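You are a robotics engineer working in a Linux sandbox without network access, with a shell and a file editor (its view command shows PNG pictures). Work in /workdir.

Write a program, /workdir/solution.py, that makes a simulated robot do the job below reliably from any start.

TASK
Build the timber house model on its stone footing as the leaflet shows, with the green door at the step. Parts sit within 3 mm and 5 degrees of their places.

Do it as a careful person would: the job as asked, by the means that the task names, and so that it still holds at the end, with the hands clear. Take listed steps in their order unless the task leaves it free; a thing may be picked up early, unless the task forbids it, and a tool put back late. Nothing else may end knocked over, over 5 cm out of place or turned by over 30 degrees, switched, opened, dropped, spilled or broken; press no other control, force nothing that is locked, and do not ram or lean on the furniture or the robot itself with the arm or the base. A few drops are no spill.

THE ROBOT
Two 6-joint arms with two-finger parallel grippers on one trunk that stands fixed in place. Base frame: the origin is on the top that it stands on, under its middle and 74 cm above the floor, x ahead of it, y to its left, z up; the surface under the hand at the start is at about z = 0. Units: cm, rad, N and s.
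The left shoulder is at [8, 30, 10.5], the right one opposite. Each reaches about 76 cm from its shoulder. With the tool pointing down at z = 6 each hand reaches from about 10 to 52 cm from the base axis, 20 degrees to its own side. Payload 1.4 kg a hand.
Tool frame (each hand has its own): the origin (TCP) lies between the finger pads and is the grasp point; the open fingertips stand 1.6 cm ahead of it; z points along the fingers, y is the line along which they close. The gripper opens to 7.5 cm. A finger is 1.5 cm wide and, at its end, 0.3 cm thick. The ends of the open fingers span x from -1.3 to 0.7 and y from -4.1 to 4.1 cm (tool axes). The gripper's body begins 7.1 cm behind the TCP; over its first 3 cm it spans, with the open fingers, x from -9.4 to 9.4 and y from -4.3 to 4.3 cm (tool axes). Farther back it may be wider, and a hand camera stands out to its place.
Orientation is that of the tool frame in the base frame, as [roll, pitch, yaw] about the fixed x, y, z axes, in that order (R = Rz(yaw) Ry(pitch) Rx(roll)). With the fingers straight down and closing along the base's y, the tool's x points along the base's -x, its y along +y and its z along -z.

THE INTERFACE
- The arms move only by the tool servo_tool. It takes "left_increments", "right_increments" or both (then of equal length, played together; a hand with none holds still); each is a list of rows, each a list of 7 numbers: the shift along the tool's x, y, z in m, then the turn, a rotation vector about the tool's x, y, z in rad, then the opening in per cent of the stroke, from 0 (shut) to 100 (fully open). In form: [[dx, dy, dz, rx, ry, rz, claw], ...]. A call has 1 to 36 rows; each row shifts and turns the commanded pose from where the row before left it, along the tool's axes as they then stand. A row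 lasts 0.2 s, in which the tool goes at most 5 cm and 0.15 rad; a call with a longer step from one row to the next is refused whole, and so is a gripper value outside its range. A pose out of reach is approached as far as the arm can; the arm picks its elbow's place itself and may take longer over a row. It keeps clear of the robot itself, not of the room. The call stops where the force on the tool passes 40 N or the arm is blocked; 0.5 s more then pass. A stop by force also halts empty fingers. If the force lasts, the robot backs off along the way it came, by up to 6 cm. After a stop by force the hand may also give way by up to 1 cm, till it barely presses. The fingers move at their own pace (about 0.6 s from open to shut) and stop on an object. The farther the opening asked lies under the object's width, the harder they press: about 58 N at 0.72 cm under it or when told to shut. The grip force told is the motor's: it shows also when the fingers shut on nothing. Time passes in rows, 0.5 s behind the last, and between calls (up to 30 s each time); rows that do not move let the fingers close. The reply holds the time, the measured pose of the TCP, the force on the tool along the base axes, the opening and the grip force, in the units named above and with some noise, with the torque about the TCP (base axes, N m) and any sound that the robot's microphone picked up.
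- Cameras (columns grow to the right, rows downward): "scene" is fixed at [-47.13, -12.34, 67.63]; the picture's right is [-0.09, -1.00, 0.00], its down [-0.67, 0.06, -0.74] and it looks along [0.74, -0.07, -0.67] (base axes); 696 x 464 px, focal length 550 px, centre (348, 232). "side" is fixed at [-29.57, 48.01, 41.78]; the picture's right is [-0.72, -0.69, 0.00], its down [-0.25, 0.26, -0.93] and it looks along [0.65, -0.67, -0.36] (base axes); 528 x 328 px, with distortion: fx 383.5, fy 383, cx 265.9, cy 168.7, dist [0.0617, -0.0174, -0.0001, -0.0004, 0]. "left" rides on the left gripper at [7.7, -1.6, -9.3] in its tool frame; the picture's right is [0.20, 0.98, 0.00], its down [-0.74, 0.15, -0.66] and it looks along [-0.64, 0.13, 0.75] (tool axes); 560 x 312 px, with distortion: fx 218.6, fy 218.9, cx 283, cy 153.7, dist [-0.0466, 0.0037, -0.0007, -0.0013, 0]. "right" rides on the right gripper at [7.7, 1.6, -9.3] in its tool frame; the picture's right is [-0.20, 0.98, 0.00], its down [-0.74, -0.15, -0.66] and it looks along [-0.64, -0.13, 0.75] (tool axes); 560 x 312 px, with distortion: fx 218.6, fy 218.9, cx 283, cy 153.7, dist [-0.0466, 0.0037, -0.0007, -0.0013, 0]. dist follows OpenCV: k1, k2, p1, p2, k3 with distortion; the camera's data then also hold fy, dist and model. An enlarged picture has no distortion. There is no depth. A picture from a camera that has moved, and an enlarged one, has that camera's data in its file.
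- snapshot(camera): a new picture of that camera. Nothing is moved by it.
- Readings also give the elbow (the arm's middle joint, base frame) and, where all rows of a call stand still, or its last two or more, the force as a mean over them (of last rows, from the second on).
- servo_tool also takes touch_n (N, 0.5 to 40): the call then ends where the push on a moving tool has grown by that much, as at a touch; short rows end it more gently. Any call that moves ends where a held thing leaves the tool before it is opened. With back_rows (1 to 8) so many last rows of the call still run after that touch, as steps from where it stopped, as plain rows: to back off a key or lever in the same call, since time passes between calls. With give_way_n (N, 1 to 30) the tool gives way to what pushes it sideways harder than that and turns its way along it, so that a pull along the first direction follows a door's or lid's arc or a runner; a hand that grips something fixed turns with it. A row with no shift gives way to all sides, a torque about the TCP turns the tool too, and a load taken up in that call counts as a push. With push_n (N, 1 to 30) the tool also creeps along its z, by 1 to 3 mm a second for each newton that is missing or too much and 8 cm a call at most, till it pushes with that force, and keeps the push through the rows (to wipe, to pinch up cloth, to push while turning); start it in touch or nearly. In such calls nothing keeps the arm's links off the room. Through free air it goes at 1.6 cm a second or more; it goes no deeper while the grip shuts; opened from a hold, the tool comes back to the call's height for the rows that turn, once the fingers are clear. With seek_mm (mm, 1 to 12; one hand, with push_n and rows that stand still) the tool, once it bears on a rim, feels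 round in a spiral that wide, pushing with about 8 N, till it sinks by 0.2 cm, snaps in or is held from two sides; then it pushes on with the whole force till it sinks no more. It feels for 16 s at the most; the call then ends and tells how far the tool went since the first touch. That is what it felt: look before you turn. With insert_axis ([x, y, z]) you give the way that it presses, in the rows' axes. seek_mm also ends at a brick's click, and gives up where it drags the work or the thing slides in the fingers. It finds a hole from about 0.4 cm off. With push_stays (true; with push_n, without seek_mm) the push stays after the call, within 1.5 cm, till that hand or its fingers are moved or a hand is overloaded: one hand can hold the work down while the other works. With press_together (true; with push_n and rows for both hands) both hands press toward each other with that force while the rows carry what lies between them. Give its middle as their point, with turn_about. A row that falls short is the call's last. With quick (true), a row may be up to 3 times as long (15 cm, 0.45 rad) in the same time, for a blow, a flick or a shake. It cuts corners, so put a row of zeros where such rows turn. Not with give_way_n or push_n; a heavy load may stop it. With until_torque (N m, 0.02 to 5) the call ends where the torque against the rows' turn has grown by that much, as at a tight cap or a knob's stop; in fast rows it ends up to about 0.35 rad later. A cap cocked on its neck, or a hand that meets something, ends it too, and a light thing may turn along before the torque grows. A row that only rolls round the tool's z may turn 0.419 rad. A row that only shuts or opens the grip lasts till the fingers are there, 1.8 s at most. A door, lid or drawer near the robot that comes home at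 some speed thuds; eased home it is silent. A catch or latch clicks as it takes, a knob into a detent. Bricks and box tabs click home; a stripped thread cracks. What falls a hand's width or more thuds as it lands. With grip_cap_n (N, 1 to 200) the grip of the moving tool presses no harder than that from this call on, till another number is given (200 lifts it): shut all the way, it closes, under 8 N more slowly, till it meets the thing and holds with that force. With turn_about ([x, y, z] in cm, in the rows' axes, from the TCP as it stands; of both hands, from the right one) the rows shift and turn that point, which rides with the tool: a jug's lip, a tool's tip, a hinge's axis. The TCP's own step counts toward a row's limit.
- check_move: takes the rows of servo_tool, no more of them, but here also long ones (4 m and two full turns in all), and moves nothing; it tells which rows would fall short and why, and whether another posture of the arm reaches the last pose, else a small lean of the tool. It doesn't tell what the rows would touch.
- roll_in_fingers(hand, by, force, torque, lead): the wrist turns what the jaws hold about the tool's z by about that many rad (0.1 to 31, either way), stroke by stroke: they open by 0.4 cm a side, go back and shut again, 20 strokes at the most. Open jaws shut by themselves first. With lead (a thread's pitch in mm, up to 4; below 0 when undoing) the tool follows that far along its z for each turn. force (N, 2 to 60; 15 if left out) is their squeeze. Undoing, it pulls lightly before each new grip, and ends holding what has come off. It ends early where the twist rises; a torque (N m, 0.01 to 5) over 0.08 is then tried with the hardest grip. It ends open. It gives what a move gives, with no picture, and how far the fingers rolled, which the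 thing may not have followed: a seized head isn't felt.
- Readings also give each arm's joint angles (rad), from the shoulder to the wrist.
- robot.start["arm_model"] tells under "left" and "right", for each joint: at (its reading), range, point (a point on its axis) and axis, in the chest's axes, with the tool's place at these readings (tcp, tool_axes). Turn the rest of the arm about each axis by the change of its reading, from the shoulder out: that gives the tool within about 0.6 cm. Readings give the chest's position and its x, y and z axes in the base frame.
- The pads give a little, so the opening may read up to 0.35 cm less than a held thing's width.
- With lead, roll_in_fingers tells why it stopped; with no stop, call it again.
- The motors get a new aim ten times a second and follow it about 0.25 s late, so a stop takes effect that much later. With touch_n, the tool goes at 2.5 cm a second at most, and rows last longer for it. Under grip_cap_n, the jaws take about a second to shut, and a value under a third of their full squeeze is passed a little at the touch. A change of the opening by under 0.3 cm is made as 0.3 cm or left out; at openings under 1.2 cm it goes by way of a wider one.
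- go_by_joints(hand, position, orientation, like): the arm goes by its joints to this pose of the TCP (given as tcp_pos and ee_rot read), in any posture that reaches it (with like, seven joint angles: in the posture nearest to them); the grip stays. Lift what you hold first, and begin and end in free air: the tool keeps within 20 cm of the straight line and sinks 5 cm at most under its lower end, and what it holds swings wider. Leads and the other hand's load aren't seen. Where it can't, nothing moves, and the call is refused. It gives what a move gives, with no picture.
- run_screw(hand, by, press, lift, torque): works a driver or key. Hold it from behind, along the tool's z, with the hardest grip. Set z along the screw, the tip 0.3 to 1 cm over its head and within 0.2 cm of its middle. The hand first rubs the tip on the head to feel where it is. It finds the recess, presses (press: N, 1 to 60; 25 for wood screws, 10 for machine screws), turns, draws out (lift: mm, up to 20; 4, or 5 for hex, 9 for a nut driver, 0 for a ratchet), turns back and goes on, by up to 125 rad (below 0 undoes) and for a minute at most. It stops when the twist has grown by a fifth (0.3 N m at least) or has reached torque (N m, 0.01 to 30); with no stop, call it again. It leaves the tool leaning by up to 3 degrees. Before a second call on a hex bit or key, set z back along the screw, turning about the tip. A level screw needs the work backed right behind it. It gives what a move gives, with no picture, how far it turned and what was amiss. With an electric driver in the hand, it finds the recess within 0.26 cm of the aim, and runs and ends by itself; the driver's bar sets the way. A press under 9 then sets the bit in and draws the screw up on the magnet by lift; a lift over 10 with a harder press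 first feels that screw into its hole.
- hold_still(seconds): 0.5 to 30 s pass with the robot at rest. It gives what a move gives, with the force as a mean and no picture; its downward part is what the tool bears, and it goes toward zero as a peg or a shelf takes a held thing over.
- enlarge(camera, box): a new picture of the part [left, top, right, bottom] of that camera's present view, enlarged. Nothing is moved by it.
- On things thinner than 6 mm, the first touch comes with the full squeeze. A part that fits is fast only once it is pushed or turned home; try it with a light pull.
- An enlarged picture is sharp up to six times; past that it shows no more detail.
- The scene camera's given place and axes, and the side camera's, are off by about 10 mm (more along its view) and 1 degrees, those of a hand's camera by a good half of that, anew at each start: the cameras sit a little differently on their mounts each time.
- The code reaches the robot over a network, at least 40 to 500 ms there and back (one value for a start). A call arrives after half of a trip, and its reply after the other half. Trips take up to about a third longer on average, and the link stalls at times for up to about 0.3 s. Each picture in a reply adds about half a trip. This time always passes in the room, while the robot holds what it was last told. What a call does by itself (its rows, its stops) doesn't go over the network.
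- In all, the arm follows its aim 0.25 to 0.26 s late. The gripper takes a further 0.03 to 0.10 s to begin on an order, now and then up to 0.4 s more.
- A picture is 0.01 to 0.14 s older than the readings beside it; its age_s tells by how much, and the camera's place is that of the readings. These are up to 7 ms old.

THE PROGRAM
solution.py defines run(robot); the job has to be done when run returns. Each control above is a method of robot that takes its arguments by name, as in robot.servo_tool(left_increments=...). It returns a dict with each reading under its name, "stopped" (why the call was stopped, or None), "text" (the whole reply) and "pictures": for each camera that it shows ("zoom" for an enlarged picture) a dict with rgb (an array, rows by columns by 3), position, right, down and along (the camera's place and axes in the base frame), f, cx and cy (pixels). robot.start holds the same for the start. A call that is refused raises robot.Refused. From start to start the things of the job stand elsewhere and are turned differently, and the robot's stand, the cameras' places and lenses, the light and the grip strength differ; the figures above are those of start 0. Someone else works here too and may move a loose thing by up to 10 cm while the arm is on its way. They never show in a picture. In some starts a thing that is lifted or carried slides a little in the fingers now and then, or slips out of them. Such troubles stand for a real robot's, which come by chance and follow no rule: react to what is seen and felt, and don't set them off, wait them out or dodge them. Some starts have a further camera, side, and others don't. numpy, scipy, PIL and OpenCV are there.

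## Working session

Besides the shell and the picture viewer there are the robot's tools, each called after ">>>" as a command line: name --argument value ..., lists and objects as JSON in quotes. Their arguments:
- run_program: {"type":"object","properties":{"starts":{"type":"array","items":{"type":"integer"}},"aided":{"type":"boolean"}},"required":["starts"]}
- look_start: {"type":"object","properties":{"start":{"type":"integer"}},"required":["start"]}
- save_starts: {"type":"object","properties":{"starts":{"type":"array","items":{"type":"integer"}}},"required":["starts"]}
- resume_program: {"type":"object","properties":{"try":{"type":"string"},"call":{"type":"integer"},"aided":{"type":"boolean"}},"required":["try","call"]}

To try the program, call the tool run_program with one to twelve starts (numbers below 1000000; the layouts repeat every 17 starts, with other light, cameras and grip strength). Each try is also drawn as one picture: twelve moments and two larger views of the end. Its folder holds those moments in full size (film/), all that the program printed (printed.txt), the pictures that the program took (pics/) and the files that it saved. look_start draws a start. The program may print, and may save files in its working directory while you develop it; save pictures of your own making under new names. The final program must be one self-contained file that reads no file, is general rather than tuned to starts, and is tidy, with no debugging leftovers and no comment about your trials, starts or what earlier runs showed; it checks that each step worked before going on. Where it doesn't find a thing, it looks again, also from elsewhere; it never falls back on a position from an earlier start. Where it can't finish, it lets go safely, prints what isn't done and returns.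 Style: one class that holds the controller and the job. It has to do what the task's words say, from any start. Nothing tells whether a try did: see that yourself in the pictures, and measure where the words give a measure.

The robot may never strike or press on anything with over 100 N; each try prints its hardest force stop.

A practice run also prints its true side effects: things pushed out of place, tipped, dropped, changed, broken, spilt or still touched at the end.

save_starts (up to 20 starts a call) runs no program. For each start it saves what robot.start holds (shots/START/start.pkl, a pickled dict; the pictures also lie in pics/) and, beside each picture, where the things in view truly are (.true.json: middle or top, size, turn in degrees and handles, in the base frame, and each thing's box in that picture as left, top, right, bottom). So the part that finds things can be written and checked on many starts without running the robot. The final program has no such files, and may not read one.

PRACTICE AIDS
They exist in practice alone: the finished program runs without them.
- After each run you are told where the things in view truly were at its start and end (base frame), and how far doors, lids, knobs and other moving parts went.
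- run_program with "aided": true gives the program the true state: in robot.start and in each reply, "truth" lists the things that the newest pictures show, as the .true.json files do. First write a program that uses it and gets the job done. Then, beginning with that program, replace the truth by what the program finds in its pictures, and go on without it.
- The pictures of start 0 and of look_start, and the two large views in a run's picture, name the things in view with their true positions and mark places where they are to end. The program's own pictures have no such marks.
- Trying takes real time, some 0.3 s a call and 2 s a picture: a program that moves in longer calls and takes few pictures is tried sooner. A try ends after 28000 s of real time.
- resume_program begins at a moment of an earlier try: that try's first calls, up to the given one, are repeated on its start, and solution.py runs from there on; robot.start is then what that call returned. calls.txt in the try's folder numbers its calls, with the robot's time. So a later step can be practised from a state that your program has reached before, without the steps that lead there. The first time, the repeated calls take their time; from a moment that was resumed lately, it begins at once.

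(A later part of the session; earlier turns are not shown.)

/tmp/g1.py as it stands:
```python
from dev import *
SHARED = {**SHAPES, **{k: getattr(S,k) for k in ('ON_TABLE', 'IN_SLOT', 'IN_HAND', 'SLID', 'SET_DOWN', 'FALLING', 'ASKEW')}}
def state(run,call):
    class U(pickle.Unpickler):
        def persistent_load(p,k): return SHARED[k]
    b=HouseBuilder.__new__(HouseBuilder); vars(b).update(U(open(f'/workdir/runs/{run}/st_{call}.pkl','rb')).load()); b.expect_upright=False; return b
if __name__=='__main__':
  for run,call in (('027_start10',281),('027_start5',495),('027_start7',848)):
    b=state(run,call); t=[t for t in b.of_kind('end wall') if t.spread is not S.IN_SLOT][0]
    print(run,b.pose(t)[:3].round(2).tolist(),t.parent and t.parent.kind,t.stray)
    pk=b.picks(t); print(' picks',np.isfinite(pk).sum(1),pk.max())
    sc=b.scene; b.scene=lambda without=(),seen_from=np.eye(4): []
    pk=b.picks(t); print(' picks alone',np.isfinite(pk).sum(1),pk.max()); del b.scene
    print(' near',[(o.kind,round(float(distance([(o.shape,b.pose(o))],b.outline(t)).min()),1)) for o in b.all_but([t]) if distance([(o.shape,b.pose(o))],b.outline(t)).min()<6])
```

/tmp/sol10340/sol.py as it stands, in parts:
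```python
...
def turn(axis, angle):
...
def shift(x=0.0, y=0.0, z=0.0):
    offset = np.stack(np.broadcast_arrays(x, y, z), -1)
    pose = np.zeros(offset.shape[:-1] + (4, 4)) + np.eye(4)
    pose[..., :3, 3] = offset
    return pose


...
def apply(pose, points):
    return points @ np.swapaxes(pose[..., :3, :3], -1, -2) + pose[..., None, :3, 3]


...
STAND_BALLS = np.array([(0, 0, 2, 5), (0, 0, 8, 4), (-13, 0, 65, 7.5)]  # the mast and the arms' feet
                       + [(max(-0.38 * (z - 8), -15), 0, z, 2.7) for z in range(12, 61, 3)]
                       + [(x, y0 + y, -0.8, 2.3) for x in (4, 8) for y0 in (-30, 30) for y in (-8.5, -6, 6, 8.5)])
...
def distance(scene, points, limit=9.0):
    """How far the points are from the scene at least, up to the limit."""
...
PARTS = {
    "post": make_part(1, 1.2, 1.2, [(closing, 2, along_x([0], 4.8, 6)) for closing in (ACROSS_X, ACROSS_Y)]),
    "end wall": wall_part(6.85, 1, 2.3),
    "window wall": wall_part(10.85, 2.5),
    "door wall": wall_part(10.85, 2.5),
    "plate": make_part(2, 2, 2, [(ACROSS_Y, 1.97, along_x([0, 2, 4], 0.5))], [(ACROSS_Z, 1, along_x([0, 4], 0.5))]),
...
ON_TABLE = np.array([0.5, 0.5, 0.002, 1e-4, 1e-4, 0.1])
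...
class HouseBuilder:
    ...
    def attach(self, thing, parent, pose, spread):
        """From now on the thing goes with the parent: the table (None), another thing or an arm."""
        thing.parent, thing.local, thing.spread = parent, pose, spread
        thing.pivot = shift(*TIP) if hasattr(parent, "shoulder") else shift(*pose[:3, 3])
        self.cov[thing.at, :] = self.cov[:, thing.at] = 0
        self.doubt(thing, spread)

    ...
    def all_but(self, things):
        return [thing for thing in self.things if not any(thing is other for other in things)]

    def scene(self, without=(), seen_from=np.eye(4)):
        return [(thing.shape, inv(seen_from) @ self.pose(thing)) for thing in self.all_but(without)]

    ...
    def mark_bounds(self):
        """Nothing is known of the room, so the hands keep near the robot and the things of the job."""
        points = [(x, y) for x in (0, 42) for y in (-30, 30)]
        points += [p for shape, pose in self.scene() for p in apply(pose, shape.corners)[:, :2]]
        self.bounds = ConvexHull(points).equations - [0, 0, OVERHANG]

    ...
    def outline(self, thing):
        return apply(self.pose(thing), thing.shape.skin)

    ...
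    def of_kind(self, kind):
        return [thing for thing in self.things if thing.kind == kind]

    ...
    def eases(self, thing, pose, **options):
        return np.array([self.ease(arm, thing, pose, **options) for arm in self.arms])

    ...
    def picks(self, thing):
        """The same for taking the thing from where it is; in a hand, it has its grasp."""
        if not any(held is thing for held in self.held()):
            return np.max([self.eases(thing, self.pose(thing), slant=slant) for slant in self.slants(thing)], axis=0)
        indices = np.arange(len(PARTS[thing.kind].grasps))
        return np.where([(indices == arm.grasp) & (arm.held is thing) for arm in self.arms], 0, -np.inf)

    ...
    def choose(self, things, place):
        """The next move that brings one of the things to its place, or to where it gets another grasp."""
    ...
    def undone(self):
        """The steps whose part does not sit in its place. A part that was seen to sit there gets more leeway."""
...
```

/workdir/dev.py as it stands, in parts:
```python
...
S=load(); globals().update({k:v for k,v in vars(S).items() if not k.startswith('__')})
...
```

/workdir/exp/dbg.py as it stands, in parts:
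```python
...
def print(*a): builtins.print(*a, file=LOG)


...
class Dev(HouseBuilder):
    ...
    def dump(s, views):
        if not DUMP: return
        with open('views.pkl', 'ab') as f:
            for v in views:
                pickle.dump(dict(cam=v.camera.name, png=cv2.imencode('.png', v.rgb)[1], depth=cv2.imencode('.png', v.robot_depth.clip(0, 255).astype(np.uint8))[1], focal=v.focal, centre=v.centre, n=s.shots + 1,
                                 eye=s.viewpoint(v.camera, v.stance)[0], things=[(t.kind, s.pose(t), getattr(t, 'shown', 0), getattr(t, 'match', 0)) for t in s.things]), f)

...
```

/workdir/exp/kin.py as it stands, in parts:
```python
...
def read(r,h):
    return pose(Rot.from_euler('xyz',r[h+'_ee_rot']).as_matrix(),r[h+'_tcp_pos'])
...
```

```bash
cd /workdir && awk '/PLAN 7 plate pick/{f=1} f' runs/031_start95/log.txt | cut -c1-200 | head -150
```

```text
PLAN 7 plate pick left 7.5 [14.7 -0.7 -0. ] direct 
      [d100 c574] 
   hover 25.9 0.99
      [d101 c575] 
   hover 21.1 0.98
      steered 0.11 [-1. -3.  1.  1.  3. -2.]
      [d102 c578] 
   hover 19.1 0.98
      steered 0.09 [-1. -2. -0.  1.  4.  4.]
   picked -0.14 0.0 [0. 0. 1.]
TROUBLE the plate is not gripped
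=== call 585 clock 871 cpu 226
REVIEW plate [14.7 -0.7 -0. ]
      [d103] 
   study plate 2 [] 0.98
plate [(0.33, [8.7, 5.7]), (0.31, [9.2, 5.6])]
      [d104] 
       [8.7 5.7 0. ] (0.2, [(11.7, 0.47)])
      [d105] 
       [7.7 1.2 0.6] (9.2, [(21.7, 0.87)])
      [d106] 
   study plate 3 18.9 0.89
   -> True [7.6 1.  0.1] [ 0.01 -0.14  0.99]
TROUBLE no grasp brings the plate to its place
=== call 604 clock 910 cpu 235
TROUBLE no grasp brings the plate to its place
=== call 605 clock 912 cpu 236
PLAN 7 plate pick left 7.4 [22.  -6.8 -0. ] direct 
      [d107 c611] 
   hover 15.6 0.97
      [d108 c612] 
   hover 17.2 0.98
      steered 0.1 [-1. -6.  2. -1.  3. -0.]
      [d109 c615] 
   hover 19.4 0.99
      steered 0.07 [-0. -7.  2. -0.  1. -0.]
   picked -0.02 1.92 [0. 0. 1.]
      [d110 c620] 
=== call 620 clock 932 cpu 239
PLAN 7 plate place left 3.9 [22.  -6.7  3.4] direct 
      [d111 c626] 
      [d112 c629] 
   misfit [0.27 4.03 0.62] 70.3 0.87 [0.9 0.2 0.6]
      steered 0.1 [-1.  6. -5.  8.  1.  4.]
      [d113 c635] 
   misfit [0.12 2.34 0.52] 66.1 0.88 [ 1.2 -1.2 -0.7]
      steered 0.06 [ 2. -1.  4. -3.  2.  0.]
      [d114 c639] 
   misfit [0.04 2.33 0.05] 67.4 0.86 [ 1.8 -0.8  0.6]
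      [d115 c643] 
   misfit [0.05 1.17 0.11] 69.1 0.83 [ 1.4 -1.3  0. ]
      [d116 c647] 
   misfit [0.07 0.02 0.23] 42.6 0.95 [-0.8  0.   3.1]
      [d117 c652] 
   released [-0.02 -0.05 -0.   -0.01 -0.   -0.  ] 51.6 0.96
=== call 652 clock 970 cpu 248
TROUBLE no grasp brings the plate to its place
=== call 653 clock 975 cpu 249
TROUBLE no grasp brings the plate to its place
=== call 654 clock 978 cpu 249
TROUBLE no grasp brings the plate to its place
=== call 655 clock 980 cpu 250
TROUBLE no grasp brings the plate to its place
=== call 660 clock 990 cpu 251
TROUBLE no grasp brings the plate to its place
=== call 661 clock 992 cpu 251
TROUBLE no grasp brings the plate to its place
=== call 662 clock 994 cpu 252
TROUBLE no grasp brings the plate to its place
=== call 663 clock 997 cpu 253
TROUBLE no grasp brings the plate to its place
=== call 664 clock 999 cpu 254
TROUBLE no grasp brings the plate to its place
=== call 665 clock 1002 cpu 254
TROUBLE no grasp brings the plate to its place
Stopped: no grasp brings the plate to its place
Not in place: plate, gable, gable, ridge beam, roof, chimney
```

```bash
cd /workdir && cat > /tmp/g4.py <<'E'
import sys; sys.path.insert(0,'/tmp')
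from g1 import *
b=state('031_start95',653); t=[t for t in b.of_kind('plate') if t.step is None][0]
print(b.pose(t).round(2), t.parent, t.stray)
pk=b.picks(t); print(np.isfinite(pk).sum(1),pk.max())
P=b.pose(t); flat=shift(*P[:2,3])@turn(2,np.arctan2(P[1,0],P[0,0]))
for name,pose in (('as is',P),('flat',flat)):
    for sl in (0,1.7):
        e=b.eases(t,pose,slant=sl); print(name,sl,np.isfinite(e).sum(1),e.max(1))
old=S.STAND_BALLS.copy(); S.STAND_BALLS[:8,3]=0.1
e=b.eases(t,P); print('no mast',np.isfinite(e).sum(1),e.max(1))
e=b.eases(t,flat); print('no mast flat',np.isfinite(e).sum(1),e.max(1))
print(old[:8]); print(b.bounds)
E
./py /tmp/g4.py; ./show 031_start95:102 031_start95:106 >/dev/null
```

```text
[[ 0.25 -0.96 -0.13  7.51]
 [ 0.97  0.25  0.03  0.95]
 [ 0.   -0.14  0.99  0.03]
 [ 0.    0.    0.    1.  ]] None True
[0 0] -inf
as is 0 [0 0] [-inf -inf]
as is 1.7 [0 0] [-inf -inf]
flat 0 [1 5] [1.9 3.5]
flat 1.7 [0 5] [-inf 1.43]
no mast [6 1] [ -3.23 -10.36]
no mast flat [46 45] [4.   3.98]
[[  0.     0.     2.     5.  ]
 [  0.     0.     8.     4.  ]
 [-13.     0.    65.     7.5 ]
 [ -1.52   0.    12.     2.7 ]
 [ -2.66   0.    15.     2.7 ]
 [ -3.8    0.    18.     2.7 ]
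 [ -4.94   0.    21.     2.7 ]
 [ -6.08   0.    24.     2.7 ]]
[[  0.56   0.83 -84.5 ]
 [ -1.     0.   -16.  ]
 [ -0.1   -1.   -45.86]
 [  1.    -0.01 -85.71]
 [  0.85  -0.52 -78.91]
 [ -0.01   1.   -70.02]
 [ -0.6    0.8  -39.95]
 [  0.4   -0.92 -64.5 ]
 [  0.4   -0.92 -64.5 ]
 [  0.4   -0.92 -64.5 ]]
```

View /workdir/v/a.png

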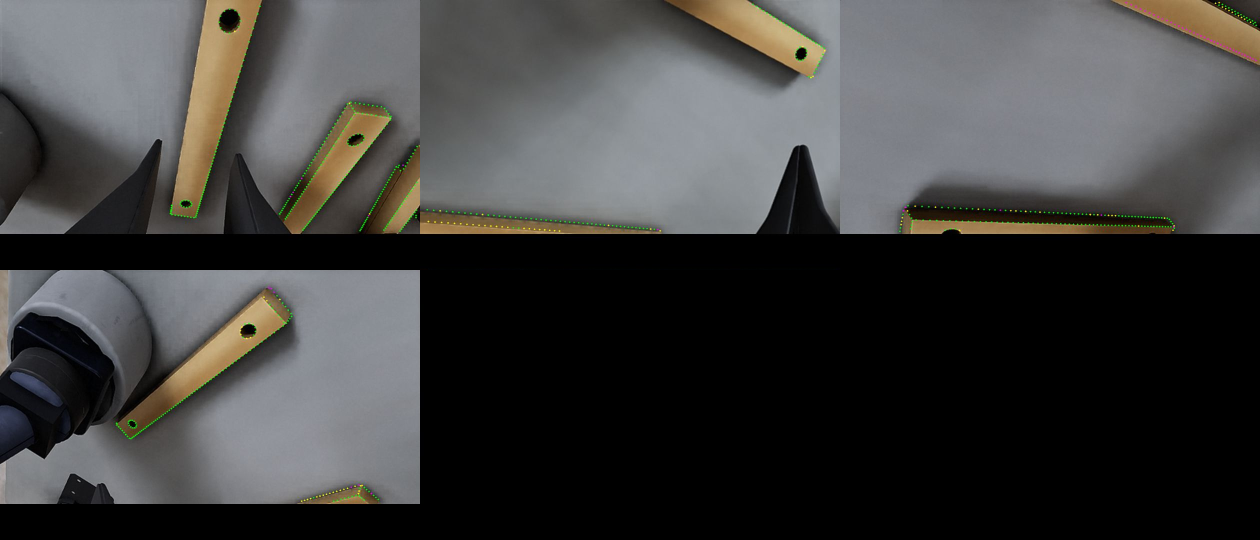

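```bash
cd /workdir && for r in runs/029_* runs/031_*; do awk -v r=$r '/^REVIEW/{a=$0} /^TROUBLE/{t=$0} /^   -> /{print r, substr(t,9,40),"|", a, $0; t=""}' $r/log.txt; done | cut -c6-170
```

```text
029_start68 the end wall does not go in | REVIEW post [25.1 -7.4  0.8]    -> True [25.1 -7.4  0.8] [0. 0. 1.]
029_start68  | REVIEW post [ 34.2 -15.1   0.8]    -> True [ 34.2 -15.    0.8] [ 0. -0.  1.]
029_start68 the right arm has no free way | REVIEW leaflet [49.1  0.1 -0. ]    -> True [48.4 -0.8 -0. ] [-0.  0.  1.]
029_start72 the left arm was stopped: stopped in row | REVIEW post [25.5 34.9  4.3]    -> True [21.9 37.6  1. ] [-0.  1. -0.]
029_start75  | REVIEW leaflet [59.5 16.5  0. ]    -> True [59.6 16.6  0. ] [-0.  0.  1.]
029_start77 the plate is not where it was | REVIEW plate [24.6 -7.1  0. ]    -> True [24.6 -7.1  0. ] [0. 0. 1.]
029_start80 the ridge beam is not where it was | REVIEW ridge beam [31.4 -8.6 -0. ]    -> True [31.4 -8.6 -0. ] [ 0. -0.  1.]
029_start82 the post does not go in | REVIEW ridge beam [ 24.8 -46.9   0.6]    -> False [ 24.8 -46.9   0.6] [0. 1. 0.]
029_start82 the plate does not go in | REVIEW plate [22.6 17.6  0. ]    -> False [22.6 17.6  0. ] [0. 0. 1.]
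029_start82 the plate does not go in | REVIEW plate [ 36.8 -37.8   0. ]    -> False [ 36.8 -37.8   0. ] [0. 0. 1.]
029_start82  | REVIEW ridge beam [ 24.7 -46.9   0.6]    -> False [ 24.7 -46.9   0.6] [0. 1. 0.]
029_start82 the plate is not where it was | REVIEW plate [ 36.8 -37.9   0. ]    -> False [ 36.8 -37.9   0. ] [-0. -0.  1.]
029_start82 the plate does not go in | REVIEW door wall [ 26.6 -16.1   2. ]    -> True [ 26.6 -16.1   2. ] [0. 0. 1.]
029_start82 the plate does not go in | REVIEW door wall [ 26.5 -16.    2. ]    -> True [ 26.5 -16.1   2. ] [ 0. -0.  1.]
029_start82 the plate does not go in | REVIEW plate [ 31.  -34.7   0. ]    -> False [ 31.  -34.7   0. ] [0. 0. 1.]
029_start82  | REVIEW ridge beam [ 25.1 -47.1   0.6]    -> True [ 30.2 -35.3   0.6] [-0.  1.  0.]
029_start84 the left arm was stopped: stopped in row | REVIEW post [33.4 32.9  5.2]    -> True [31.4 40.   0. ] [-0. -0.  1.]
029_start84 the left arm was stopped: stopped in row | REVIEW ridge beam [32.3 -2.5 14.7]    -> True [26.6 -4.5  0.6] [ 0.  1. -0.]
031_start100 the door wall does not go in | REVIEW post [36.9 -8.4  0.8]    -> True [36.9 -8.3  0.8] [-0.  0.  1.]
031_start104 the ridge beam is not where it was | REVIEW ridge beam [ 30.7 -12.5   0. ]    -> True [ 30.7 -12.5   0. ] [-0.  0.  1.]
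031_start113 the roof is not gripped | REVIEW roof [ 49.2 -23.9   0. ]    -> True [ 58.  -27.9   0.2] [-0.  0.  1.]
031_start85 the right arm has no free way | REVIEW end wall [11.8 -6.9  0. ]    -> True [12.  -7.9  0.2] [ 0.   -0.94  0.35]
031_start86 the door wall is not where it was | REVIEW door wall [40.7 46.9  0.6]    -> True [40.7 46.9  0.6] [-0.  0.  1.]
031_start86 the roof is not where it was | REVIEW roof [ 44.2 -21.2   0. ]    -> True [ 44.3 -21.3   0. ] [ 0. -0.  1.]
031_start88 the left arm was stopped: stopped in row | REVIEW chimney [32.5 -3.  14.9]    -> True [30.5 -7.1 -0. ] [-0.  0.  1.]
031_start93 the gable is not where it was | REVIEW gable [38.1 -8.1 -0. ]    -> True [38.1 -8.2 -0. ] [ 0. -0.  1.]
031_start95 the plate is not gripped | REVIEW plate [14.7 -0.7 -0. ]    -> True [7.6 1.  0.1] [ 0.01 -0.14  0.99]
031_start99 the chimney is not gripped | REVIEW chimney [ 55.8 -46.8   0. ]    -> True [ 63.2 -48.9  -0. ] [ 0. -0.  1.]
```

```bash
cd /workdir && nproc && cat py && cat > /tmp/m1.py <<'E'
import sys; sys.path.insert(0,'/tmp')
from g1 import *
import re, multiprocessing as mp
RUNS=['029_start68','031_start86','031_start104','031_start88','029_start72','029_start73','031_start91','029_start75','031_start93','029_start77','031_start113','029_start80','031_start98','031_start99','031_start100','031_start101','029_start69']
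def cases():
    out=[]
    for run in RUNS:
        log=open(f'/workdir/runs/{run}/log.txt').read(); seen=set()
        for m in re.finditer(r'=== call (\d+)[^\n]*\nPLAN (\d+) ([a-z ]+) pick \w+ \S+ \[([^\]]*)\]',log):
            if m[2] in seen or m[3].endswith('wall'): continue
            seen.add(m[2]); out.append((run,int(m[1]),m[3],np.array(m[4].split(),float)))
    return out
def setup(case,seed):
    run,call,kind,at=case; b=state(run,call); R=np.random.default_rng(seed*1000+call)
    t=min(b.of_kind(kind),key=lambda t:np.linalg.norm(b.pose(t)[:3,3]-at)); P=b.pose(t)
    for _ in range(200):
        a,d=R.uniform(0,2*np.pi),R.uniform(5,10); Q=shift(d*np.cos(a),d*np.sin(a))@P
        g=np.array(list(itertools.product(*[np.linspace(l,h,2+int((h-l)/1)) for l,h in zip(t.shape.low,t.shape.high)]))); pts=apply(Q,g)
        room=min(distance(b.scene([t]),pts).min(),np.linalg.norm(pts[:,:2],axis=1).min()-4.5)
        feet=min(np.maximum(np.abs(pts[:,0]-7)-6,np.abs(np.abs(pts[:,1])-30)-10).min(),9)
        if min(room,feet)>1: break
    else: return None
    b.attach(t,None,Q,ON_TABLE*0.1); b.mark_bounds(); return b,t,room
def one(job):
    case,seed=job; s=setup(case,seed)
    if not s: return None
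    b,t,room=s; t0=time.time(); place=b.undone()[0][1]
    try: p=b.choose([t],place); r=round(float(p.worth),1)
    except RuntimeError: r=None
    near=[(o.kind,round(float(distance([(o.shape,b.pose(o))],b.outline(t)).min()),1)) for o in b.all_but([t]) if o.step is None and distance([(o.shape,b.pose(o))],b.outline(t)).min()<5]
    return case,seed,r,b.pose(t)[:2,3].round(0),near,np.isfinite(b.picks(t)).sum(1),round(time.time()-t0,1)
if __name__=='__main__':
    jobs=[(c,s) for c in cases() for s in range(int(sys.argv[1]))]
    res=[r for r in mp.Pool(int(sys.argv[2])).map(one,jobs,1) if r]; pickle.dump(res,open('/tmp/m1.pkl','wb'))
    for k in ('post','plate','gable','ridge beam','roof','chimney'):
        rr=[r for r in res if r[0][2]==k]; print(k,len(rr),'fail',sum(r[2] is None for r in rr),'poor',sum(r[2] is not None and r[2]<-6 for r in rr))
    for r in res:
        if r[2] is None: print(r[0][:3],r[1],*r[3:])
E
time ./py /tmp/m1.py 3 $(nproc)
```

```text
2
#!/bin/bash
cd /workdir; PYTHONPATH=$PYTHONPATH:/workdir OMP_NUM_THREADS=1 OPENBLAS_NUM_THREADS=1 exec python "$@"
post 204 fail 3 poor 0
plate 102 fail 0 poor 0
gable 96 fail 0 poor 1
ridge beam 51 fail 0 poor 0
roof 51 fail 4 poor 0
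chimney 45 fail 0 poor 0
('029_start68', 204, 'post') 2 [-7.  0.] [] [0 0] 1.4
('029_start68', 257, 'post') 0 [ -3. -26.] [] [0 0] 0.3
('029_start68', 873, 'roof') 1 [ 73. -23.] [('leaflet', 3.5)] [0 0] 0.8
('029_start68', 873, 'roof') 2 [ 72. -26.] [('leaflet', 4.8)] [0 0] 0.8
('029_start75', 251, 'post') 2 [15. 34.] [] [0 0] 0.5
('031_start99', 772, 'roof') 0 [ 71. -23.] [('leaflet', 1.8)] [0 0] 0.8
('031_start99', 772, 'roof') 1 [ 71. -24.] [('leaflet', 2.9)] [0 0] 0.8
real	5m47.007s
user	11m8.400s
sys	0m8.968s
```

```bash
cd /workdir && diff -q src /tmp/src_v6; grep -nE '^(PLAN|TROUBLE|REVIEW|   ->|=== call|   released|   CHECK|   study)' runs/031_start85/log.txt | cut -c1-170 | sed -n 1,100p
```

```text
Files src/f_plan.py and /tmp/src_v6/f_plan.py differ
49:   study post 2 16.6 0.83
53:   study post 3 30.3 0.96
56:   study post 2 26.5 0.94
59:   study post 2 28.6 0.93
62:   study post 2 30.5 0.96
65:   study post 3 40.3 0.96
68:   study chimney 2 17.3 0.98
70:=== call 112 clock 233 cpu 122
71:PLAN 15 post pick right 8.0 [ 6.9 -8.5  0. ] direct 
82:=== call 128 clock 262 cpu 127
83:PLAN 15 post place right 3.9 [ 6.9 -8.6  6.4] direct 
95:   released [-0.01  0.03  0.   -0.    0.   -0.01] 45.8 0.97
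96:=== call 150 clock 291 cpu 130
97:PLAN 14 post pick right 7.7 [ 10.4 -15.1  -0. ] direct 
108:=== call 167 clock 319 cpu 134
109:PLAN 14 post place right 3.9 [ 10.3 -15.3   6.5] direct 
121:   released [-0.01 -0.03  0.01  0.   -0.   -0.  ] 93.3 0.92
122:=== call 199 clock 351 cpu 139
123:PLAN 13 post pick right 5.8 [-9.  -7.3 -0. ] direct 
124:TROUBLE the right arm has no free way
125:=== call 203 clock 370 cpu 149
126:PLAN 13 post pick right 4.5 [-9.  -7.3 -0. ] direct 
137:=== call 217 clock 390 cpu 153
138:PLAN 13 post place right 3.1 [ -9.3 -11.1   2. ] direct 
150:   released [ 0.    0.03 -0.   -0.   -0.   -0.  ] 100.1 0.93
151:=== call 249 clock 423 cpu 161
152:PLAN 12 post pick right -1.5 [ -3.5 -16.9   1. ] [21. 12.  1.] 
153:TROUBLE the right arm has no free way
154:=== call 253 clock 446 cpu 173
155:PLAN 12 post pick left -0.4 [ -3.5 -16.9   1. ] [14.  6. 19.] HANDOVER
166:=== call 270 clock 480 cpu 182
167:PLAN 12 post place left -3.9 [ -3.5 -16.7   3.9] [22.  2. 16.] HANDOVER
178:=== call 292 clock 515 cpu 191
179:PLAN 12 post place right 3.8 [22.1 -1.1 16.5] direct 
191:   released [-0.03 -0.02 -0.    0.    0.   -0.01] 83.1 0.95
192:=== call 325 clock 549 cpu 199
193:PLAN 11 window wall pick left 7.5 [10.1  6.7  0.6] direct 
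204:=== call 341 clock 573 cpu 203
205:PLAN 11 window wall place left 3.6 [10.   6.8  4.3] direct 
230:   released [ 0.1   0.04 -0.    0.   -0.   -0.  ] 39.8 0.99
231:=== call 406 clock 654 cpu 217
232:PLAN 10 end wall pick right 7.5 [14.2  3.   0.6] direct 
243:=== call 423 clock 681 cpu 223
244:PLAN 10 end wall place right 3.7 [14.1  2.9  4.3] direct 
263:   released [-0.02  0.03 -0.    0.   -0.   -0.  ] 31.1 0.99
264:=== call 470 clock 724 cpu 234
265:PLAN 9 end wall pick left -8.3 [ 6.  10.4  0.6] [18. 14.  0.] 
276:=== call 486 clock 772 cpu 350
277:PLAN 9 end wall place left -12.4 [ 6.  10.5  3.9] [12. -7.  0.] 
288:   released [-0.01 -0.    0.    0.    0.    0.  ] 28.0 0.9
289:=== call 510 clock 826 cpu 472
290:REVIEW end wall [11.8 -6.9  0. ]
292:   study end wall 2 [] 0.9
299:   study end wall 3 26.3 0.95
300:   -> True [12.  -7.9  0.2] [ 0.   -0.94  0.35]
301:PLAN 9 end wall pick left -10.6 [12.  -7.9  0.2] [20. 12.  0.] 
312:=== call 546 clock 913 cpu 577
313:PLAN 9 end wall place left -13.5 [11.8 -7.7  4.3] [19. 11.  0.] 
314:TROUBLE the left arm has no free way
315:=== call 547 clock 945 cpu 691
316:PLAN 9 end wall place left -13.5 [11.9 -7.8  4.5] [22. 16.  0.] 
326:   released [-0.07 -0.02 -0.    0.   -0.   -0.  ] 42.5 0.97
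327:=== call 575 clock 997 cpu 790
328:PLAN 9 end wall pick right 7.4 [21.7 16.  -0. ] direct 
339:=== call 592 clock 1026 cpu 795
340:PLAN 9 end wall place right 3.6 [21.7 15.8  3.8] direct 
359:   released [ 0.04  0.01 -0.01  0.    0.    0.01] 24.8 0.99
360:=== call 634 clock 1068 cpu 805
361:PLAN 8 door wall pick right 7.0 [ 1.9 14.2  0.6] direct 
372:=== call 650 clock 1096 cpu 810
373:PLAN 8 door wall place right 3.2 [ 2.  14.   4.2] direct 
392:   released [-0.01  0.01 -0.    0.   -0.   -0.  ] 78.3 0.95
393:=== call 699 clock 1148 cpu 824
394:PLAN 7 plate pick right 7.9 [ 28.4 -37.5   0. ] direct 
405:=== call 716 clock 1173 cpu 829
406:PLAN 7 plate place right 3.9 [ 28.4 -37.4   3.4] direct 
418:   released [-0.03  0.01  0.02  0.    0.   -0.  ] 53.9 0.89
419:=== call 749 clock 1210 cpu 838
420:PLAN 6 plate pick right 8.0 [ 20.8 -38.   -0. ] direct 
431:=== call 765 clock 1236 cpu 840
432:PLAN 6 plate place right 3.9 [ 20.8 -37.9   3.4] direct 
444:   released [ 0.01  0.   -0.    0.01 -0.   -0.  ] 52.1 0.94
445:=== call 795 clock 1264 cpu 847
446:PLAN 5 gable pick right 7.5 [ 42.9 -21.4  -0. ] direct 
457:=== call 813 clock 1290 cpu 850
458:PLAN 5 gable place right 3.1 [ 42.7 -21.5   3.7] direct 
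470:   released [ 0.06 -0.01 -0.    0.   -0.01 -0.  ] 87.3 0.95
471:=== call 845 clock 1320 cpu 860
472:PLAN 4 gable pick right 7.5 [ 47.9 -27.3  -0. ] direct 
483:=== call 862 clock 1344 cpu 864
484:PLAN 4 gable place right 3.1 [ 47.8 -27.3   3.7] direct 
496:   released [ 0.01  0.   -0.01  0.   -0.   -0.  ] 83.4 0.94
497:=== call 894 clock 1372 cpu 873
498:PLAN 3 ridge beam pick right 6.9 [ 39.8 -34.9  -0. ] direct 
509:=== call 912 clock 1400 cpu 877
510:PLAN 3 ridge beam place right 2.9 [ 39.6 -34.9   5.9] direct 
522:   released [ 0.05 -0.02 -0.02  0.   -0.   -0.  ] 87.4 0.88
523:=== call 944 clock 1432 cpu 886
524:PLAN 2 roof pick right -1.0 [ 66.6 -29.    0. ] [ 45. -30.   0.] 
535:=== call 962 clock 1469 cpu 898
```

```bash
cd /workdir && cat src/c_filter.py
```

```text
# ---------------------------------------------------------------- the builder

# Spreads of a pose: x, y, z in cm, then turns about these axes.
ON_TABLE = np.array([0.5, 0.5, 0.002, 1e-4, 1e-4, 0.1])
IN_SLOT = np.array([0.4, 0.03, 0.01, 0.01, 0.001, 0.008])
IN_HAND = np.array([0.15, 0.03, 0.15, 0.012, 0.03, 0.012])
SLID = np.array([0.35, 0.04, 0.35, 0.015, 0.09, 0.015])
SET_DOWN = np.array([0.1, 0.1, 0.1, 0.015, 0.015, 0.02])
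ASKEW = np.array([0.3, 0.3, 0.3, 0.07, 0.07, 0.07])
FALLING = np.array([5, 5, 2, 1, 1, 1])
NOWHERE = shift(z=-500)
STOCK = {"footing": 1, "roof": 1, "plate": 2, "ridge beam": 1, "leaflet": 1, "end wall": 2, "window wall": 1,
         "door wall": 1, "gable": 2, "post": 4, "chimney": 1}
SURE = 8  # support from the edges that leaves no doubt of a find


class HouseBuilder:
    def __init__(self, robot):
        self.robot = robot
        self.mishaps = (RuntimeError, ValueError, robot.Refused)
        self.random = np.random.default_rng(0)
        self.cov = np.zeros((0, 0))
        self.things = []
        self.troubles = 0  # since the last move that went well
        self.attempts = []  # the arm and the tool's pose of each move that failed since a part was last put in
        self.stances = []  # those of earlier views that are still in use
        self.arms = [self.make_arm("left", 1), self.make_arm("right", -1)]
        self.cameras = {arm.name: arm for arm in self.arms}
        for name in sorted(set(robot.start["pictures"]) & {"scene", "side"}):
            picture = robot.start["pictures"][name]
            self.cameras[name] = Record(
                name=name, errors=np.zeros(6), at=self.add_states([1, 1, 2, 0.018, 0.018, 0.018]), lens=picture,
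                mount=frame([picture[axis] for axis in ("right", "down", "along")], picture["position"]))
        self.fixed = list(self.cameras.values())[2:]
        self.take_readings(robot.start, fresh=True)
        self.headroom = -np.inf  # the hands stay this high while things are sought
        self.shyness = 0  # how much farther than usual an arm keeps from the other
        self.spread = 49  # how far from the footing the parts are sought
        self.expect_upright = True  # on its side, a plate is easily taken for the ridge beam
        self.surveyed = False
        self.unlearned = self.belief()
        self.mark_bounds()

    def make_arm(self, name, side):
        expected, spread = np.concatenate(ARM_ERRORS, axis=1)
        mount = frame([[0.203 * side, 0.979, 0], [-0.739, 0.153 * side, -0.657], [-0.643, 0.134 * side, 0.754]],
                      (7.7, -1.6 * side, -9.3))
        return Record(name=name, side=side, shoulder=shift(6, 30 * side, 10.5), mount=mount, errors=expected,
                      at=self.add_states(spread), lens=self.robot.start["pictures"][name], claw=100, held=None,
                      grasp=None, stance=None, leads=[], sinks=[0], way=UP)

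    # ------------------------------------------------------------ what is known, and how well

    def add_states(self, spread):
        at = slice(len(self.cov), len(self.cov) + len(spread))
        self.cov = block_diag(self.cov, np.diag(np.square(spread)))
        return at

    def add_thing(self, kind, pose=NOWHERE, spread=ON_TABLE):
        thing = Record(kind=kind, shape=SHAPES[kind], at=self.add_states(spread), sure=True, step=None, spots=[],
                       stray=False, grooves=np.zeros(2))
        self.things.append(thing)
        self.attach(thing, None, pose, spread)
        return thing

    def remove(self, item):
        """Strike a thing or a kept stance from the filter."""
        self.things = [t for t in self.things if t is not item]
        self.stances = [s for s in self.stances if s is not item]
        self.cov = np.delete(np.delete(self.cov, item.at, 0), item.at, 1)
        for later in self.things + self.stances:
            if later.at.start > item.at.start:
                later.at = slice(later.at.start - 6, later.at.stop - 6)

    def keep(self, view):
        """Keep a view for use after its arm has moved on: it gets small errors of its own."""
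        view.stance = Record(**vars(view.stance), errors=np.zeros(6), at=self.add_states([0.12] * 3 + [0.003] * 3))
        self.stances.append(view.stance)
        return view

    def discard(self, views):
        for view in views:
            if view.stance:
                self.remove(view.stance)

    def attach(self, thing, parent, pose, spread):
        """From now on the thing goes with the parent: the table (None), another thing or an arm."""
        thing.parent, thing.local, thing.spread = parent, pose, spread
        thing.pivot = shift(*TIP) if hasattr(parent, "shoulder") else shift(*pose[:3, 3])
        self.cov[thing.at, :] = self.cov[:, thing.at] = 0
        self.doubt(thing, spread)

    def doubt(self, thing, spread):
        self.cov[thing.at, thing.at] += np.diag(np.square(spread))

    def belief(self):
        return (self.cov.copy(), [(c, c.errors.copy()) for c in [*self.cameras.values(), *self.stances]],
                [(t, vars(t).copy()) for t in self.things])

    def restore(self, belief):
        self.cov = belief[0].copy()
        for camera, errors in belief[1]:
            camera.errors = errors.copy()
        for thing, fields in belief[2]:
            vars(thing).update(fields)

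    def correct(self, change):
        for camera in [*self.cameras.values(), *self.stances]:
            camera.errors = camera.errors + change[camera.at]
        for thing in self.things:
            thing.local = thing.pivot @ from_twist(change[thing.at]) @ inv(thing.pivot) @ thing.local

    def take_readings(self, reply, fresh=False):
        """Note how the arms stand; fresh, where that is also what they are told to hold."""
        for arm in self.arms:
            pose = shift(*reply[arm.name + "_tcp_pos"])
            pose[:3, :3] = Rotation.from_euler("xyz", reply[arm.name + "_ee_rot"]).as_matrix()
            read = inverse(inv(arm.shoulder) @ pose)
            if fresh is True or fresh is arm:
                arm.aim, arm.command = read, forward(read)
            if arm.stance:
                self.forget(arm, np.abs(read - arm.stance.read).max() / 0.15)
            arm.stance = Record(read=read, torque=gravity_torques(read), gap=reply[arm.name + "_finger_gap"],
                                lag=np.clip(read - arm.aim, -1.3 * FRICTION, 1.3 * FRICTION))
            arm.force = np.array(reply[arm.name + "_force"])

    def forget(self, arm, amount):
        """The small errors that follow no rule change as the arm moves."""
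        rest, kept = np.arange(18, 24), np.exp(-amount)
        arm.errors[rest] *= kept
        rest += arm.at.start
        self.cov[rest, :] *= kept
        self.cov[:, rest] *= kept
        self.cov[rest, rest] += (1 - kept ** 2) * np.square(ARM_ERRORS[3][1])

    def shoulder(self, arm):
        return arm.shoulder @ from_twist(arm.errors[24:30])

    def angles(self, arm, stance=None):
        """The true joint angles."""
        stance = stance or arm.stance
        zero, sag, play, rest = arm.errors[:24].reshape(4, 6)
        return stance.read + zero + sag * stance.torque + play * stance.lag + rest

    def locate(self, item, stance=None):
        """The pose of a thing or an arm's tool, and its twist for each of the filter's numbers."""
        slopes = np.zeros((6, len(self.cov)))
        if item is None:
            return np.eye(4), slopes
        if hasattr(item, "shoulder"):
            stance, shoulder = stance or item.stance, self.shoulder(item)
            links = shoulder @ link_poses(self.angles(item, stance))
            axes = links[range(6), :3, JOINT_AXES]
            twists = np.vstack([np.cross(links[:, :3, 3], axes).T, axes.T])
            slopes[:, item.at][:, :30] = np.hstack([twists, twists * stance.torque, twists * stance.lag, twists,
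                                                    adjoint(shoulder)])
            return links[5] @ TCP, slopes
        pose, slopes = self.locate(item.parent)
        slopes[:, item.at] = adjoint(pose @ item.pivot)
        return pose @ item.local, slopes

    def pose(self, item):
        return self.locate(item)[0]

    def viewpoint(self, camera, stance=None):
        pose, slopes = self.locate(camera if hasattr(camera, "shoulder") else None, stance)
        pose = pose @ camera.mount @ from_twist(camera.errors[-6:])
        slopes[:, camera.at][:, -6:] = adjoint(pose)
        if hasattr(stance, "errors"):
            pose = pose @ from_twist(stance.errors)
            slopes[:, stance.at] = adjoint(pose)
        return pose, slopes

    def vagueness(self, slopes, point):
        """The spread along each axis of a point that moves with these slopes."""
        moves = slopes[:3] + np.cross(slopes[3:].T, point).T
        return np.sqrt(((moves @ self.cov) * moves).sum(1))

    def held(self):
        return [arm.held for arm in self.arms if arm.held]

    def all_but(self, things):
        return [thing for thing in self.things if not any(thing is other for other in things)]

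    def scene(self, without=(), seen_from=np.eye(4)):
        return [(thing.shape, inv(seen_from) @ self.pose(thing)) for thing in self.all_but(without)]

    def hand_balls(self, arm, gap):
        lens = arm.mount @ from_twist(arm.errors[-6:]) @ [0, 0, -1.2, 1]
        finger = FINGER_BALLS + [0, gap / 2, 0, 0]
        return np.vstack([finger, finger * [1, -1, 1, 1], [*lens[:3], 2.1], HAND_BALLS])

    def balls(self, arm, angles, gap):
        """Centres and radii of the balls that make up an arm, fingers first."""
        links = self.shoulder(arm) @ link_poses(angles)
        groups = [(links[..., 5, :, :] @ TCP, self.hand_balls(arm, gap))]
        groups += [(links[..., k, :, :], np.array(LINK_BALLS[k])) for k in range(4, -1, -1)]
        return (np.concatenate([apply(pose, balls[:, :3]) for pose, balls in groups], -2),
                np.concatenate([balls[:, 3] for _, balls in groups]))

    def standing_balls(self, arm):
        return np.column_stack(self.balls(arm, self.angles(arm), arm.stance.gap))

    # ------------------------------------------------------------ seeing

    def make_view(self, camera, picture, balls=None):
        view = Record(camera=camera, stance=getattr(camera, "stance", None), rgb=picture["rgb"],
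                      focal=picture["f"], centre=np.array([picture["cx"], picture["cy"]]) - 0.5)
        if balls is None:
            balls = np.vstack([STAND_BALLS] + [self.standing_balls(arm) for arm in self.arms])
        balls[:, :3] = apply(inv(self.viewpoint(camera)[0]), balls[:, :3])
        view.robot_depth = ball_depths(view, balls)
        return view

    def pixel_slopes(self, view, points, directions, owners):
        """How points (camera frame) of things move in the picture along directions, for each filter number."""
        pose, own = self.viewpoint(view.camera, view.stance)
        push = np.c_[directions, -(directions * points[:, :2]).sum(1) / points[:, 2]] * view.focal / points[:, 2:]
        push = push @ pose[:3, :3].T
        wrench = np.c_[push, np.cross(apply(pose, points), push)]
        slopes = np.zeros((len(points), len(self.cov)))
        for index in set(owners):
            slopes[owners == index] = wrench[owners == index] @ (self.locate(self.things[index])[1] - own)
        return slopes

    def evidence(self, view, wanted, cov):
        """The edges of the wanted things in a view, at a scale that suits the doubt."""
        pose = self.viewpoint(view.camera, view.stance)[0]
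        scene = self.scene(seen_from=pose)
        coarse = 1.0
        while True:
            edges = edge_points(view, scene, wanted, coarse)
            if len(edges.points) < 4:
                return None
            slopes = self.pixel_slopes(view, edges.points, edges.normals, edges.thing) / coarse
            doubt = np.percentile(np.sqrt(((slopes @ cov) * slopes).sum(1)), 90)
            if doubt < 0.4 * REACH or coarse > 1:
                break
            coarse = min(doubt / (0.35 * REACH), 4)
        likeness, places, lit = edge_profiles(view, edges, coarse)
        grounded = (apply(pose, edges.points)[:, 2] < 0.15) & (edges.paints.min(1) < 0)
        noise = 0.35 ** 2 + (0.012 * view.focal / coarse / edges.points[:, 2]) ** 2
        plain = edges.paints[:, 0] != edges.paints[:, 1]
        return Record(slopes=slopes, likeness=likeness, places=places, thing=edges.thing,
                      weights=edges.weights * np.where(grounded, 0.3, 1), noise=noise * np.where(grounded, 4, 1),
                      telling=lit * np.where(plain, 1, 0.4), coarse=np.full(len(slopes), coarse))

    def fit(self, views, things=None):
        """Fit the things and the cameras to the views.

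        Each thing is left with .shown, how much of its edges should show, and .match, the share that does.
        """
        wanted = [k for k, t in enumerate(self.things) if things is None or any(t is w for w in things)]
        for index in wanted:
            self.things[index].shown = self.things[index].match = 0.0
        prior, cov, moved = inv(self.cov), self.cov, np.zeros(len(self.cov))
        for attempt in range(5):
            found = [e for e in (self.evidence(view, wanted, cov) for view in views) if e]
            if not found:
                return
            edges = Record(**{key: np.concatenate([vars(e)[key] for e in found]) for key in vars(found[0])})
            step = self.search(edges, cov)
            rows = np.arange(len(edges.slopes))
            for gate in (2.5, 1.8, 1.3, 1.1, 1.1):
                gate = gate * np.sqrt(edges.noise + 0.88)
                misses = edges.places - (edges.slopes @ step)[:, None]
                scores = edges.likeness * np.exp(-0.5 * (misses / gate[:, None]) ** 2)
                nearest = scores.argmax(1)
                weights = edges.weights * scores[rows, nearest] / edges.noise
                weights /= 1 + misses[rows, nearest] ** 2 / (4 * edges.noise)
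                gained = edges.slopes.T @ (weights[:, None] * edges.slopes)
                step = np.linalg.solve(prior + gained,
                                       edges.slopes.T @ (weights * edges.places[rows, nearest]) - prior @ moved)
            self.correct(step)
            moved += step
            cov = inv(prior + gained / 4)
            if np.abs(edges.slopes @ step).max() < 3 and edges.coarse.max() == 1:
                break
        cov = inv(prior + gained)
        self.cov = (cov + cov.T) / 2
        hits = [np.minimum(2 * (edges.likeness * np.exp(-0.5 * ((misses - aside) / gate[:, None]) ** 2)).max(1), 1)
                for aside in (0, -10, -5, 5, 10)]
        chance = 0.8 * np.mean(hits[1:], axis=0)
        for index in wanted:
            weights = edges.weights * edges.telling * (edges.thing == index)
            thing = self.things[index]
            thing.shown = weights @ (1 - chance)
            thing.match = weights @ (hits[0] - chance) / max(thing.shown, 1e-6)

    def search(self, edges, cov):
        """A first guess at the correction, where the doubt spans more than a pixel or so."""
        root = np.linalg.cholesky((cov + cov.T) / 2)
        pick = slice(None, None, 1 + len(edges.slopes) // 500)
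        modes, weights = edges.slopes[pick] @ root, edges.weights[pick] * pick.step
        power, ways = np.linalg.eigh(modes.T @ (weights[:, None] * modes))
        ways = ways[:, power > 15][:, -14:]
        if not ways.size:
            return np.zeros(len(cov))
        return root @ ways @ best_shifts(modes @ ways, edges.likeness[pick], weights, self.random)
```

```bash
cd /workdir && cat > /tmp/g5.py <<'E'
import sys; sys.path.insert(0,'/tmp')
from g1 import *
import re
for run,call in (('031_start85',406),('031_start85',470)):
    b=state(run,call); F=b.pose(b.things[0])
    for t in b.of_kind('end wall'):
        if t.step is not None: continue
        pk=b.picks(t); print(call,b.pose(t)[:2,3].round(1),'picks',np.isfinite(pk).sum(1),pk.max(1).round(1))
        for kind,place in b.undone():
            if kind!='end wall': continue
            fit=np.max([b.eases(t,F@g,fitting=True) for g in place@PARTS[kind].turns],axis=0)
            print('     place',place[:2,3],'fits',np.isfinite(fit).sum(1),fit.max(1).round(1),'direct',(pk+fit).max(1).round(1))
E
./py /tmp/g5.py; for r in runs/029_* runs/031_*; do echo $r $(grep -E '^PLAN' $r/log.txt | grep -v direct | grep ' pick ' | awk '{print $3,$4,$5,$6,$7,$NF}' | tr '\n' ';') "low:" $(grep -E '^PLAN.* pick .*direct' $r/log.txt | sed -E 's/PLAN [0-9]+ (.*) pick (left|right) ([-0-9.]+).*/\1:\3/' | awk -F: '$2<4{print}' | tr '\n' ';'); done
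```

```text
406 [ 6.  10.4] picks [140  50] [4.1 3.4]
     place [-6.  0.] fits [54 70] [3.1 3.7] direct [ 6.9 -inf]
     place [6. 0.] fits [ 0 92] [-inf  3.7] direct [-inf -inf]
406 [14.2  3. ] picks [242 164] [4. 4.]
     place [-6.  0.] fits [54 70] [3.1 3.7] direct [6.8 7.5]
     place [6. 0.] fits [ 0 92] [-inf  3.7] direct [-inf  7.5]
470 [ 6.  10.4] picks [148  51] [4.1 3.5]
     place [6. 0.] fits [ 0 92] [-inf  3.8] direct [-inf -inf]
runs/029_start68 post pick left -0.9 [ HANDOVER;post pick left -2.0 [ HANDOVER;roof pick right -3.0 [ 0.]; low: end wall:-0.2;gable:2.6;gable:1.9;
runs/029_start69 low:
runs/029_start70 low:
runs/029_start72 post pick left -2.2 [21.9 1.]; low: roof:3.8;
runs/029_start73 low:
runs/029_start75 low:
runs/029_start77 post pick left 3.4 [14.8 0.]; low:
runs/029_start79 post pick left 1.4 [12.2 0.];roof pick right 1.4 [ 0.]; low:
runs/029_start80 low:
runs/029_start82 plate pick right -0.6 [ HANDOVER; low: end wall:-0.5;
runs/029_start83 low: end wall:1.2;
runs/029_start84 ridge beam pick right 0.3 HANDOVER; low:
runs/031_start100 low: end wall:1.4;
runs/031_start101 low:
runs/031_start104 low:
runs/031_start113 post pick left 1.2 [13.6 0.];roof pick right 1.5 [ 0.];roof pick right -3.1 [ 0.]; low:
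runs/031_start85 post pick right -1.5 [ 1.];post pick left -0.4 [ HANDOVER;end wall pick left -8.3 0.];end wall pick left -10.6 0.];roof pick right -1.0 [ 0.]; low:
runs/031_start86 low:
runs/031_start88 low:
runs/031_start91 low:
runs/031_start93 post pick left 3.9 [13.8 0.]; low: gable:3.5;
runs/031_start95 low:
runs/031_start98 low:
runs/031_start99 roof pick right -3.3 [ 0.]; low: end wall:-2.2;
```

```bash
cd /workdir && for r in 86 93 98; do echo "== $r"; awk '/PLAN 1 chimney place/{f=1} f' runs/031_start$r/log.txt | grep -v '^      \[d' | cut -c1-130; done; for r in 100 113; do echo "== $r"; grep -B9 'does not go in' runs/031_start$r/log.txt | cut -c1-130 | grep -v '^      \[d'; done
```

```text
== 86
PLAN 1 chimney place left 3.6 [ 26.6 -24.8   3. ] direct 
   misfit [0.67 3.17 0.81] 21.7 0.96 [ 0.6 -0.7  0.3]
      steered 0.03 [ 1.  2. -1.  2.  3. -0.]
   doubt [('chimney', 21, 0.22)]
   follow -4.7 (np.float64(12.5), array([ 0.17, -0.01,  0.23,  0.  , -0.  , -0.  ]))
   misfit [0.07 1.47 0.27] 23.2 0.99 [ 1.8 -0.7  1. ]
   misfit [0.16 1.34 1.51] 22.4 0.99 [-0.7  0.6  2.8]
TROUBLE the chimney does not go in
=== call 924 clock 1220 cpu 324
PLAN 1 chimney place left 2.7 [39.3 16.3 19.1] direct 
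   misfit [0.14 3.29 2.97] 27.7 0.95 [-0.1 -0.5 -1.5]
      steered 0.11 [ 2. -3. 10. -5.  0. -0.]
   misfit [0.1  1.66 0.32] 26.8 0.97 [-2.5  0.5 -0.6]
   misfit [0.26 1.37 1.64] 25.6 0.97 [1.4 0.1 4.2]
TROUBLE the chimney does not go in
=== call 951 clock 1260 cpu 328
PLAN 1 chimney place left 0.6 [39.6 16.4 19.6] direct 
   misfit [0.18 2.97 0.78] 19.5 0.97 [ 1.1 -0.3  0.1]
      steered 0.06 [ 7.  2. -1.  1. 11.  4.]
   misfit [0.07 1.63 0.66] 21.2 1.0 [ 1.9 -0.2  0.7]
   misfit [0.09 0.75 0.64] 23.0 0.98 [ 1.6 -1.7  0.8]
   misfit [0.09 0.13 0.57] 23.0 0.99 [ 1.3 -0.8  0.2]
   released [ 0.08 -0.08  0.01  0.   -0.    0.  ] 58.1 0.98
=== call 984 clock 1291 cpu 332
The house is built.
== 93
PLAN 1 chimney place left 3.7 [ 21.5 -22.2   3.5] direct 
   misfit [0.47 3.21 0.78] 18.3 0.99 [ 0.4 -0.4  0.2]
      steered 0.09 [-1. -5.  3. -1.  1.  4.]
   misfit [0.11 1.87 0.29] 16.1 0.99 [-0.5  0.3 -0.2]
   misfit [0.17 1.3  1.26] 18.5 0.87 [ 0.  -0.1  3.5]
TROUBLE the chimney does not go in
=== call 981 clock 1628 cpu 345
PLAN 1 chimney place left 3.0 [36.4 15.2 19.1] direct 
   misfit [0.29 3.4  0.96] 28.4 0.97 [-1.4  0.  -2.3]
      steered 0.06 [ 1. -3.  6. -5. -1.  4.]
   misfit [0.04 1.71 0.56] 29.1 0.97 [ 0.9 -0.3  0.7]
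   misfit [0.06 0.47 0.48] 28.2 0.97 [ 3.  -0.1  2. ]
   misfit [0.07 0.03 0.5 ] 28.7 0.98 [1.9 0.2 2.2]
   released [ 0.04  0.02  0.02  0.   -0.   -0.  ] 64.8 0.96
=== call 1016 clock 1677 cpu 352
The house is built.
== 98
PLAN 1 chimney place left 3.5 [ 31.7 -25.8   3.5] direct 
   misfit [0.21 3.16 0.09] 18.7 0.94 [ 1.   0.2 -0.2]
      steered 0.07 [ 2. -0. -2.  4.  6.  6.]
   misfit [0.09 1.84 0.43] 20.4 0.96 [ 1.  -0.9  2. ]
   misfit [0.26 1.22 1.46] 21.0 0.93 [-0.8  0.1  3.7]
TROUBLE the chimney does not go in
=== call 977 clock 1444 cpu 335
PLAN 1 chimney place left 0.5 [37.2 17.6 19. ] direct 
   misfit [0.04 3.16 0.55] 18.8 0.9 [-1.1  0.6 -1.6]
      steered 0.1 [ 6. -6.  5. -3.  8.  4.]
   misfit [0.08 1.81 0.39] 19.4 0.91 [ 0.8 -1.4  1.5]
   misfit [0.05 0.47 0.36] 20.7 0.99 [ 0.7 -0.9  0.1]
   misfit [0.03 0.03 0.42] 21.8 0.99 [-0.1 -1.   1.2]
   released [ 0.02 -0.01  0.01  0.    0.01 -0.  ] 53.2 0.96
=== call 1011 clock 1477 cpu 340
The house is built.
== 100
PLAN 15 post place right 3.6 [22.1 13.9  6.3] direct 
   misfit [0.62 3.31 1.13] 41.6 0.91 [-1.6 -0.6 -0.5]
      steered 0.09 [ 1. -4.  8. -5. -1.  2.]
   misfit [0.03 1.62 0.24] 35.9 0.94 [2.  1.9 0.2]
   misfit [0.08 0.95 0.61] 25.3 0.94 [1.5 1.4 0.9]
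TROUBLE the post does not go in
--
   misfit [0.28 3.15 0.37] 33.4 0.96 [-1.8  1.2 -1.1]
      steered 0.1 [ -0.  -7.  17. -13.   4.   1.]
   misfit [0.18 1.43 0.33] 32.0 0.98 [ 2.3 -2.3 -0.8]
      steered 0.08 [ -1.   7. -14.  12.  -0.  -0.]
   misfit [0.11 1.64 0.35] 30.8 0.98 [ 0.8 -1.5  0.9]
   misfit [0.07 1.08 0.82] 25.7 0.89 [ 2.2 -1.   3.6]
TROUBLE the post does not go in
--
   misfit [0.11 8.95 0.5 ] 65.4 0.98 [ 2.7 -2.9  0.8]
   misfit [0.12 6.97 0.12] 62.2 0.98 [ 2.  -1.7  1.1]
      steered 0.04 [  1.  -9.  12. -10.   3.  -2.]
   misfit [0.09 7.1  0.44] 62.2 0.96 [ 1.7 -0.8  0.6]
   doubt [('post', 32, 0.17)]
   misfit [0.38 6.55 1.39] 60.0 0.98 [0.5 0.  2.3]
TROUBLE the door wall does not go in
== 113
PLAN 12 post place left 3.9 [26.2 42.1  6.3] direct 
   misfit [0.44 3.15 0.79] 32.5 0.98 [-0.7  1.3 -1.3]
      steered 0.06 [ 1. -9. 13. -9.  3.  5.]
   misfit [0.11 1.57 0.58] 30.9 0.96 [0.2 0.4 1.1]
   misfit [0.19 1.13 0.71] 29.5 0.94 [0.4 0.4 8.4]
TROUBLE the post does not go in
```

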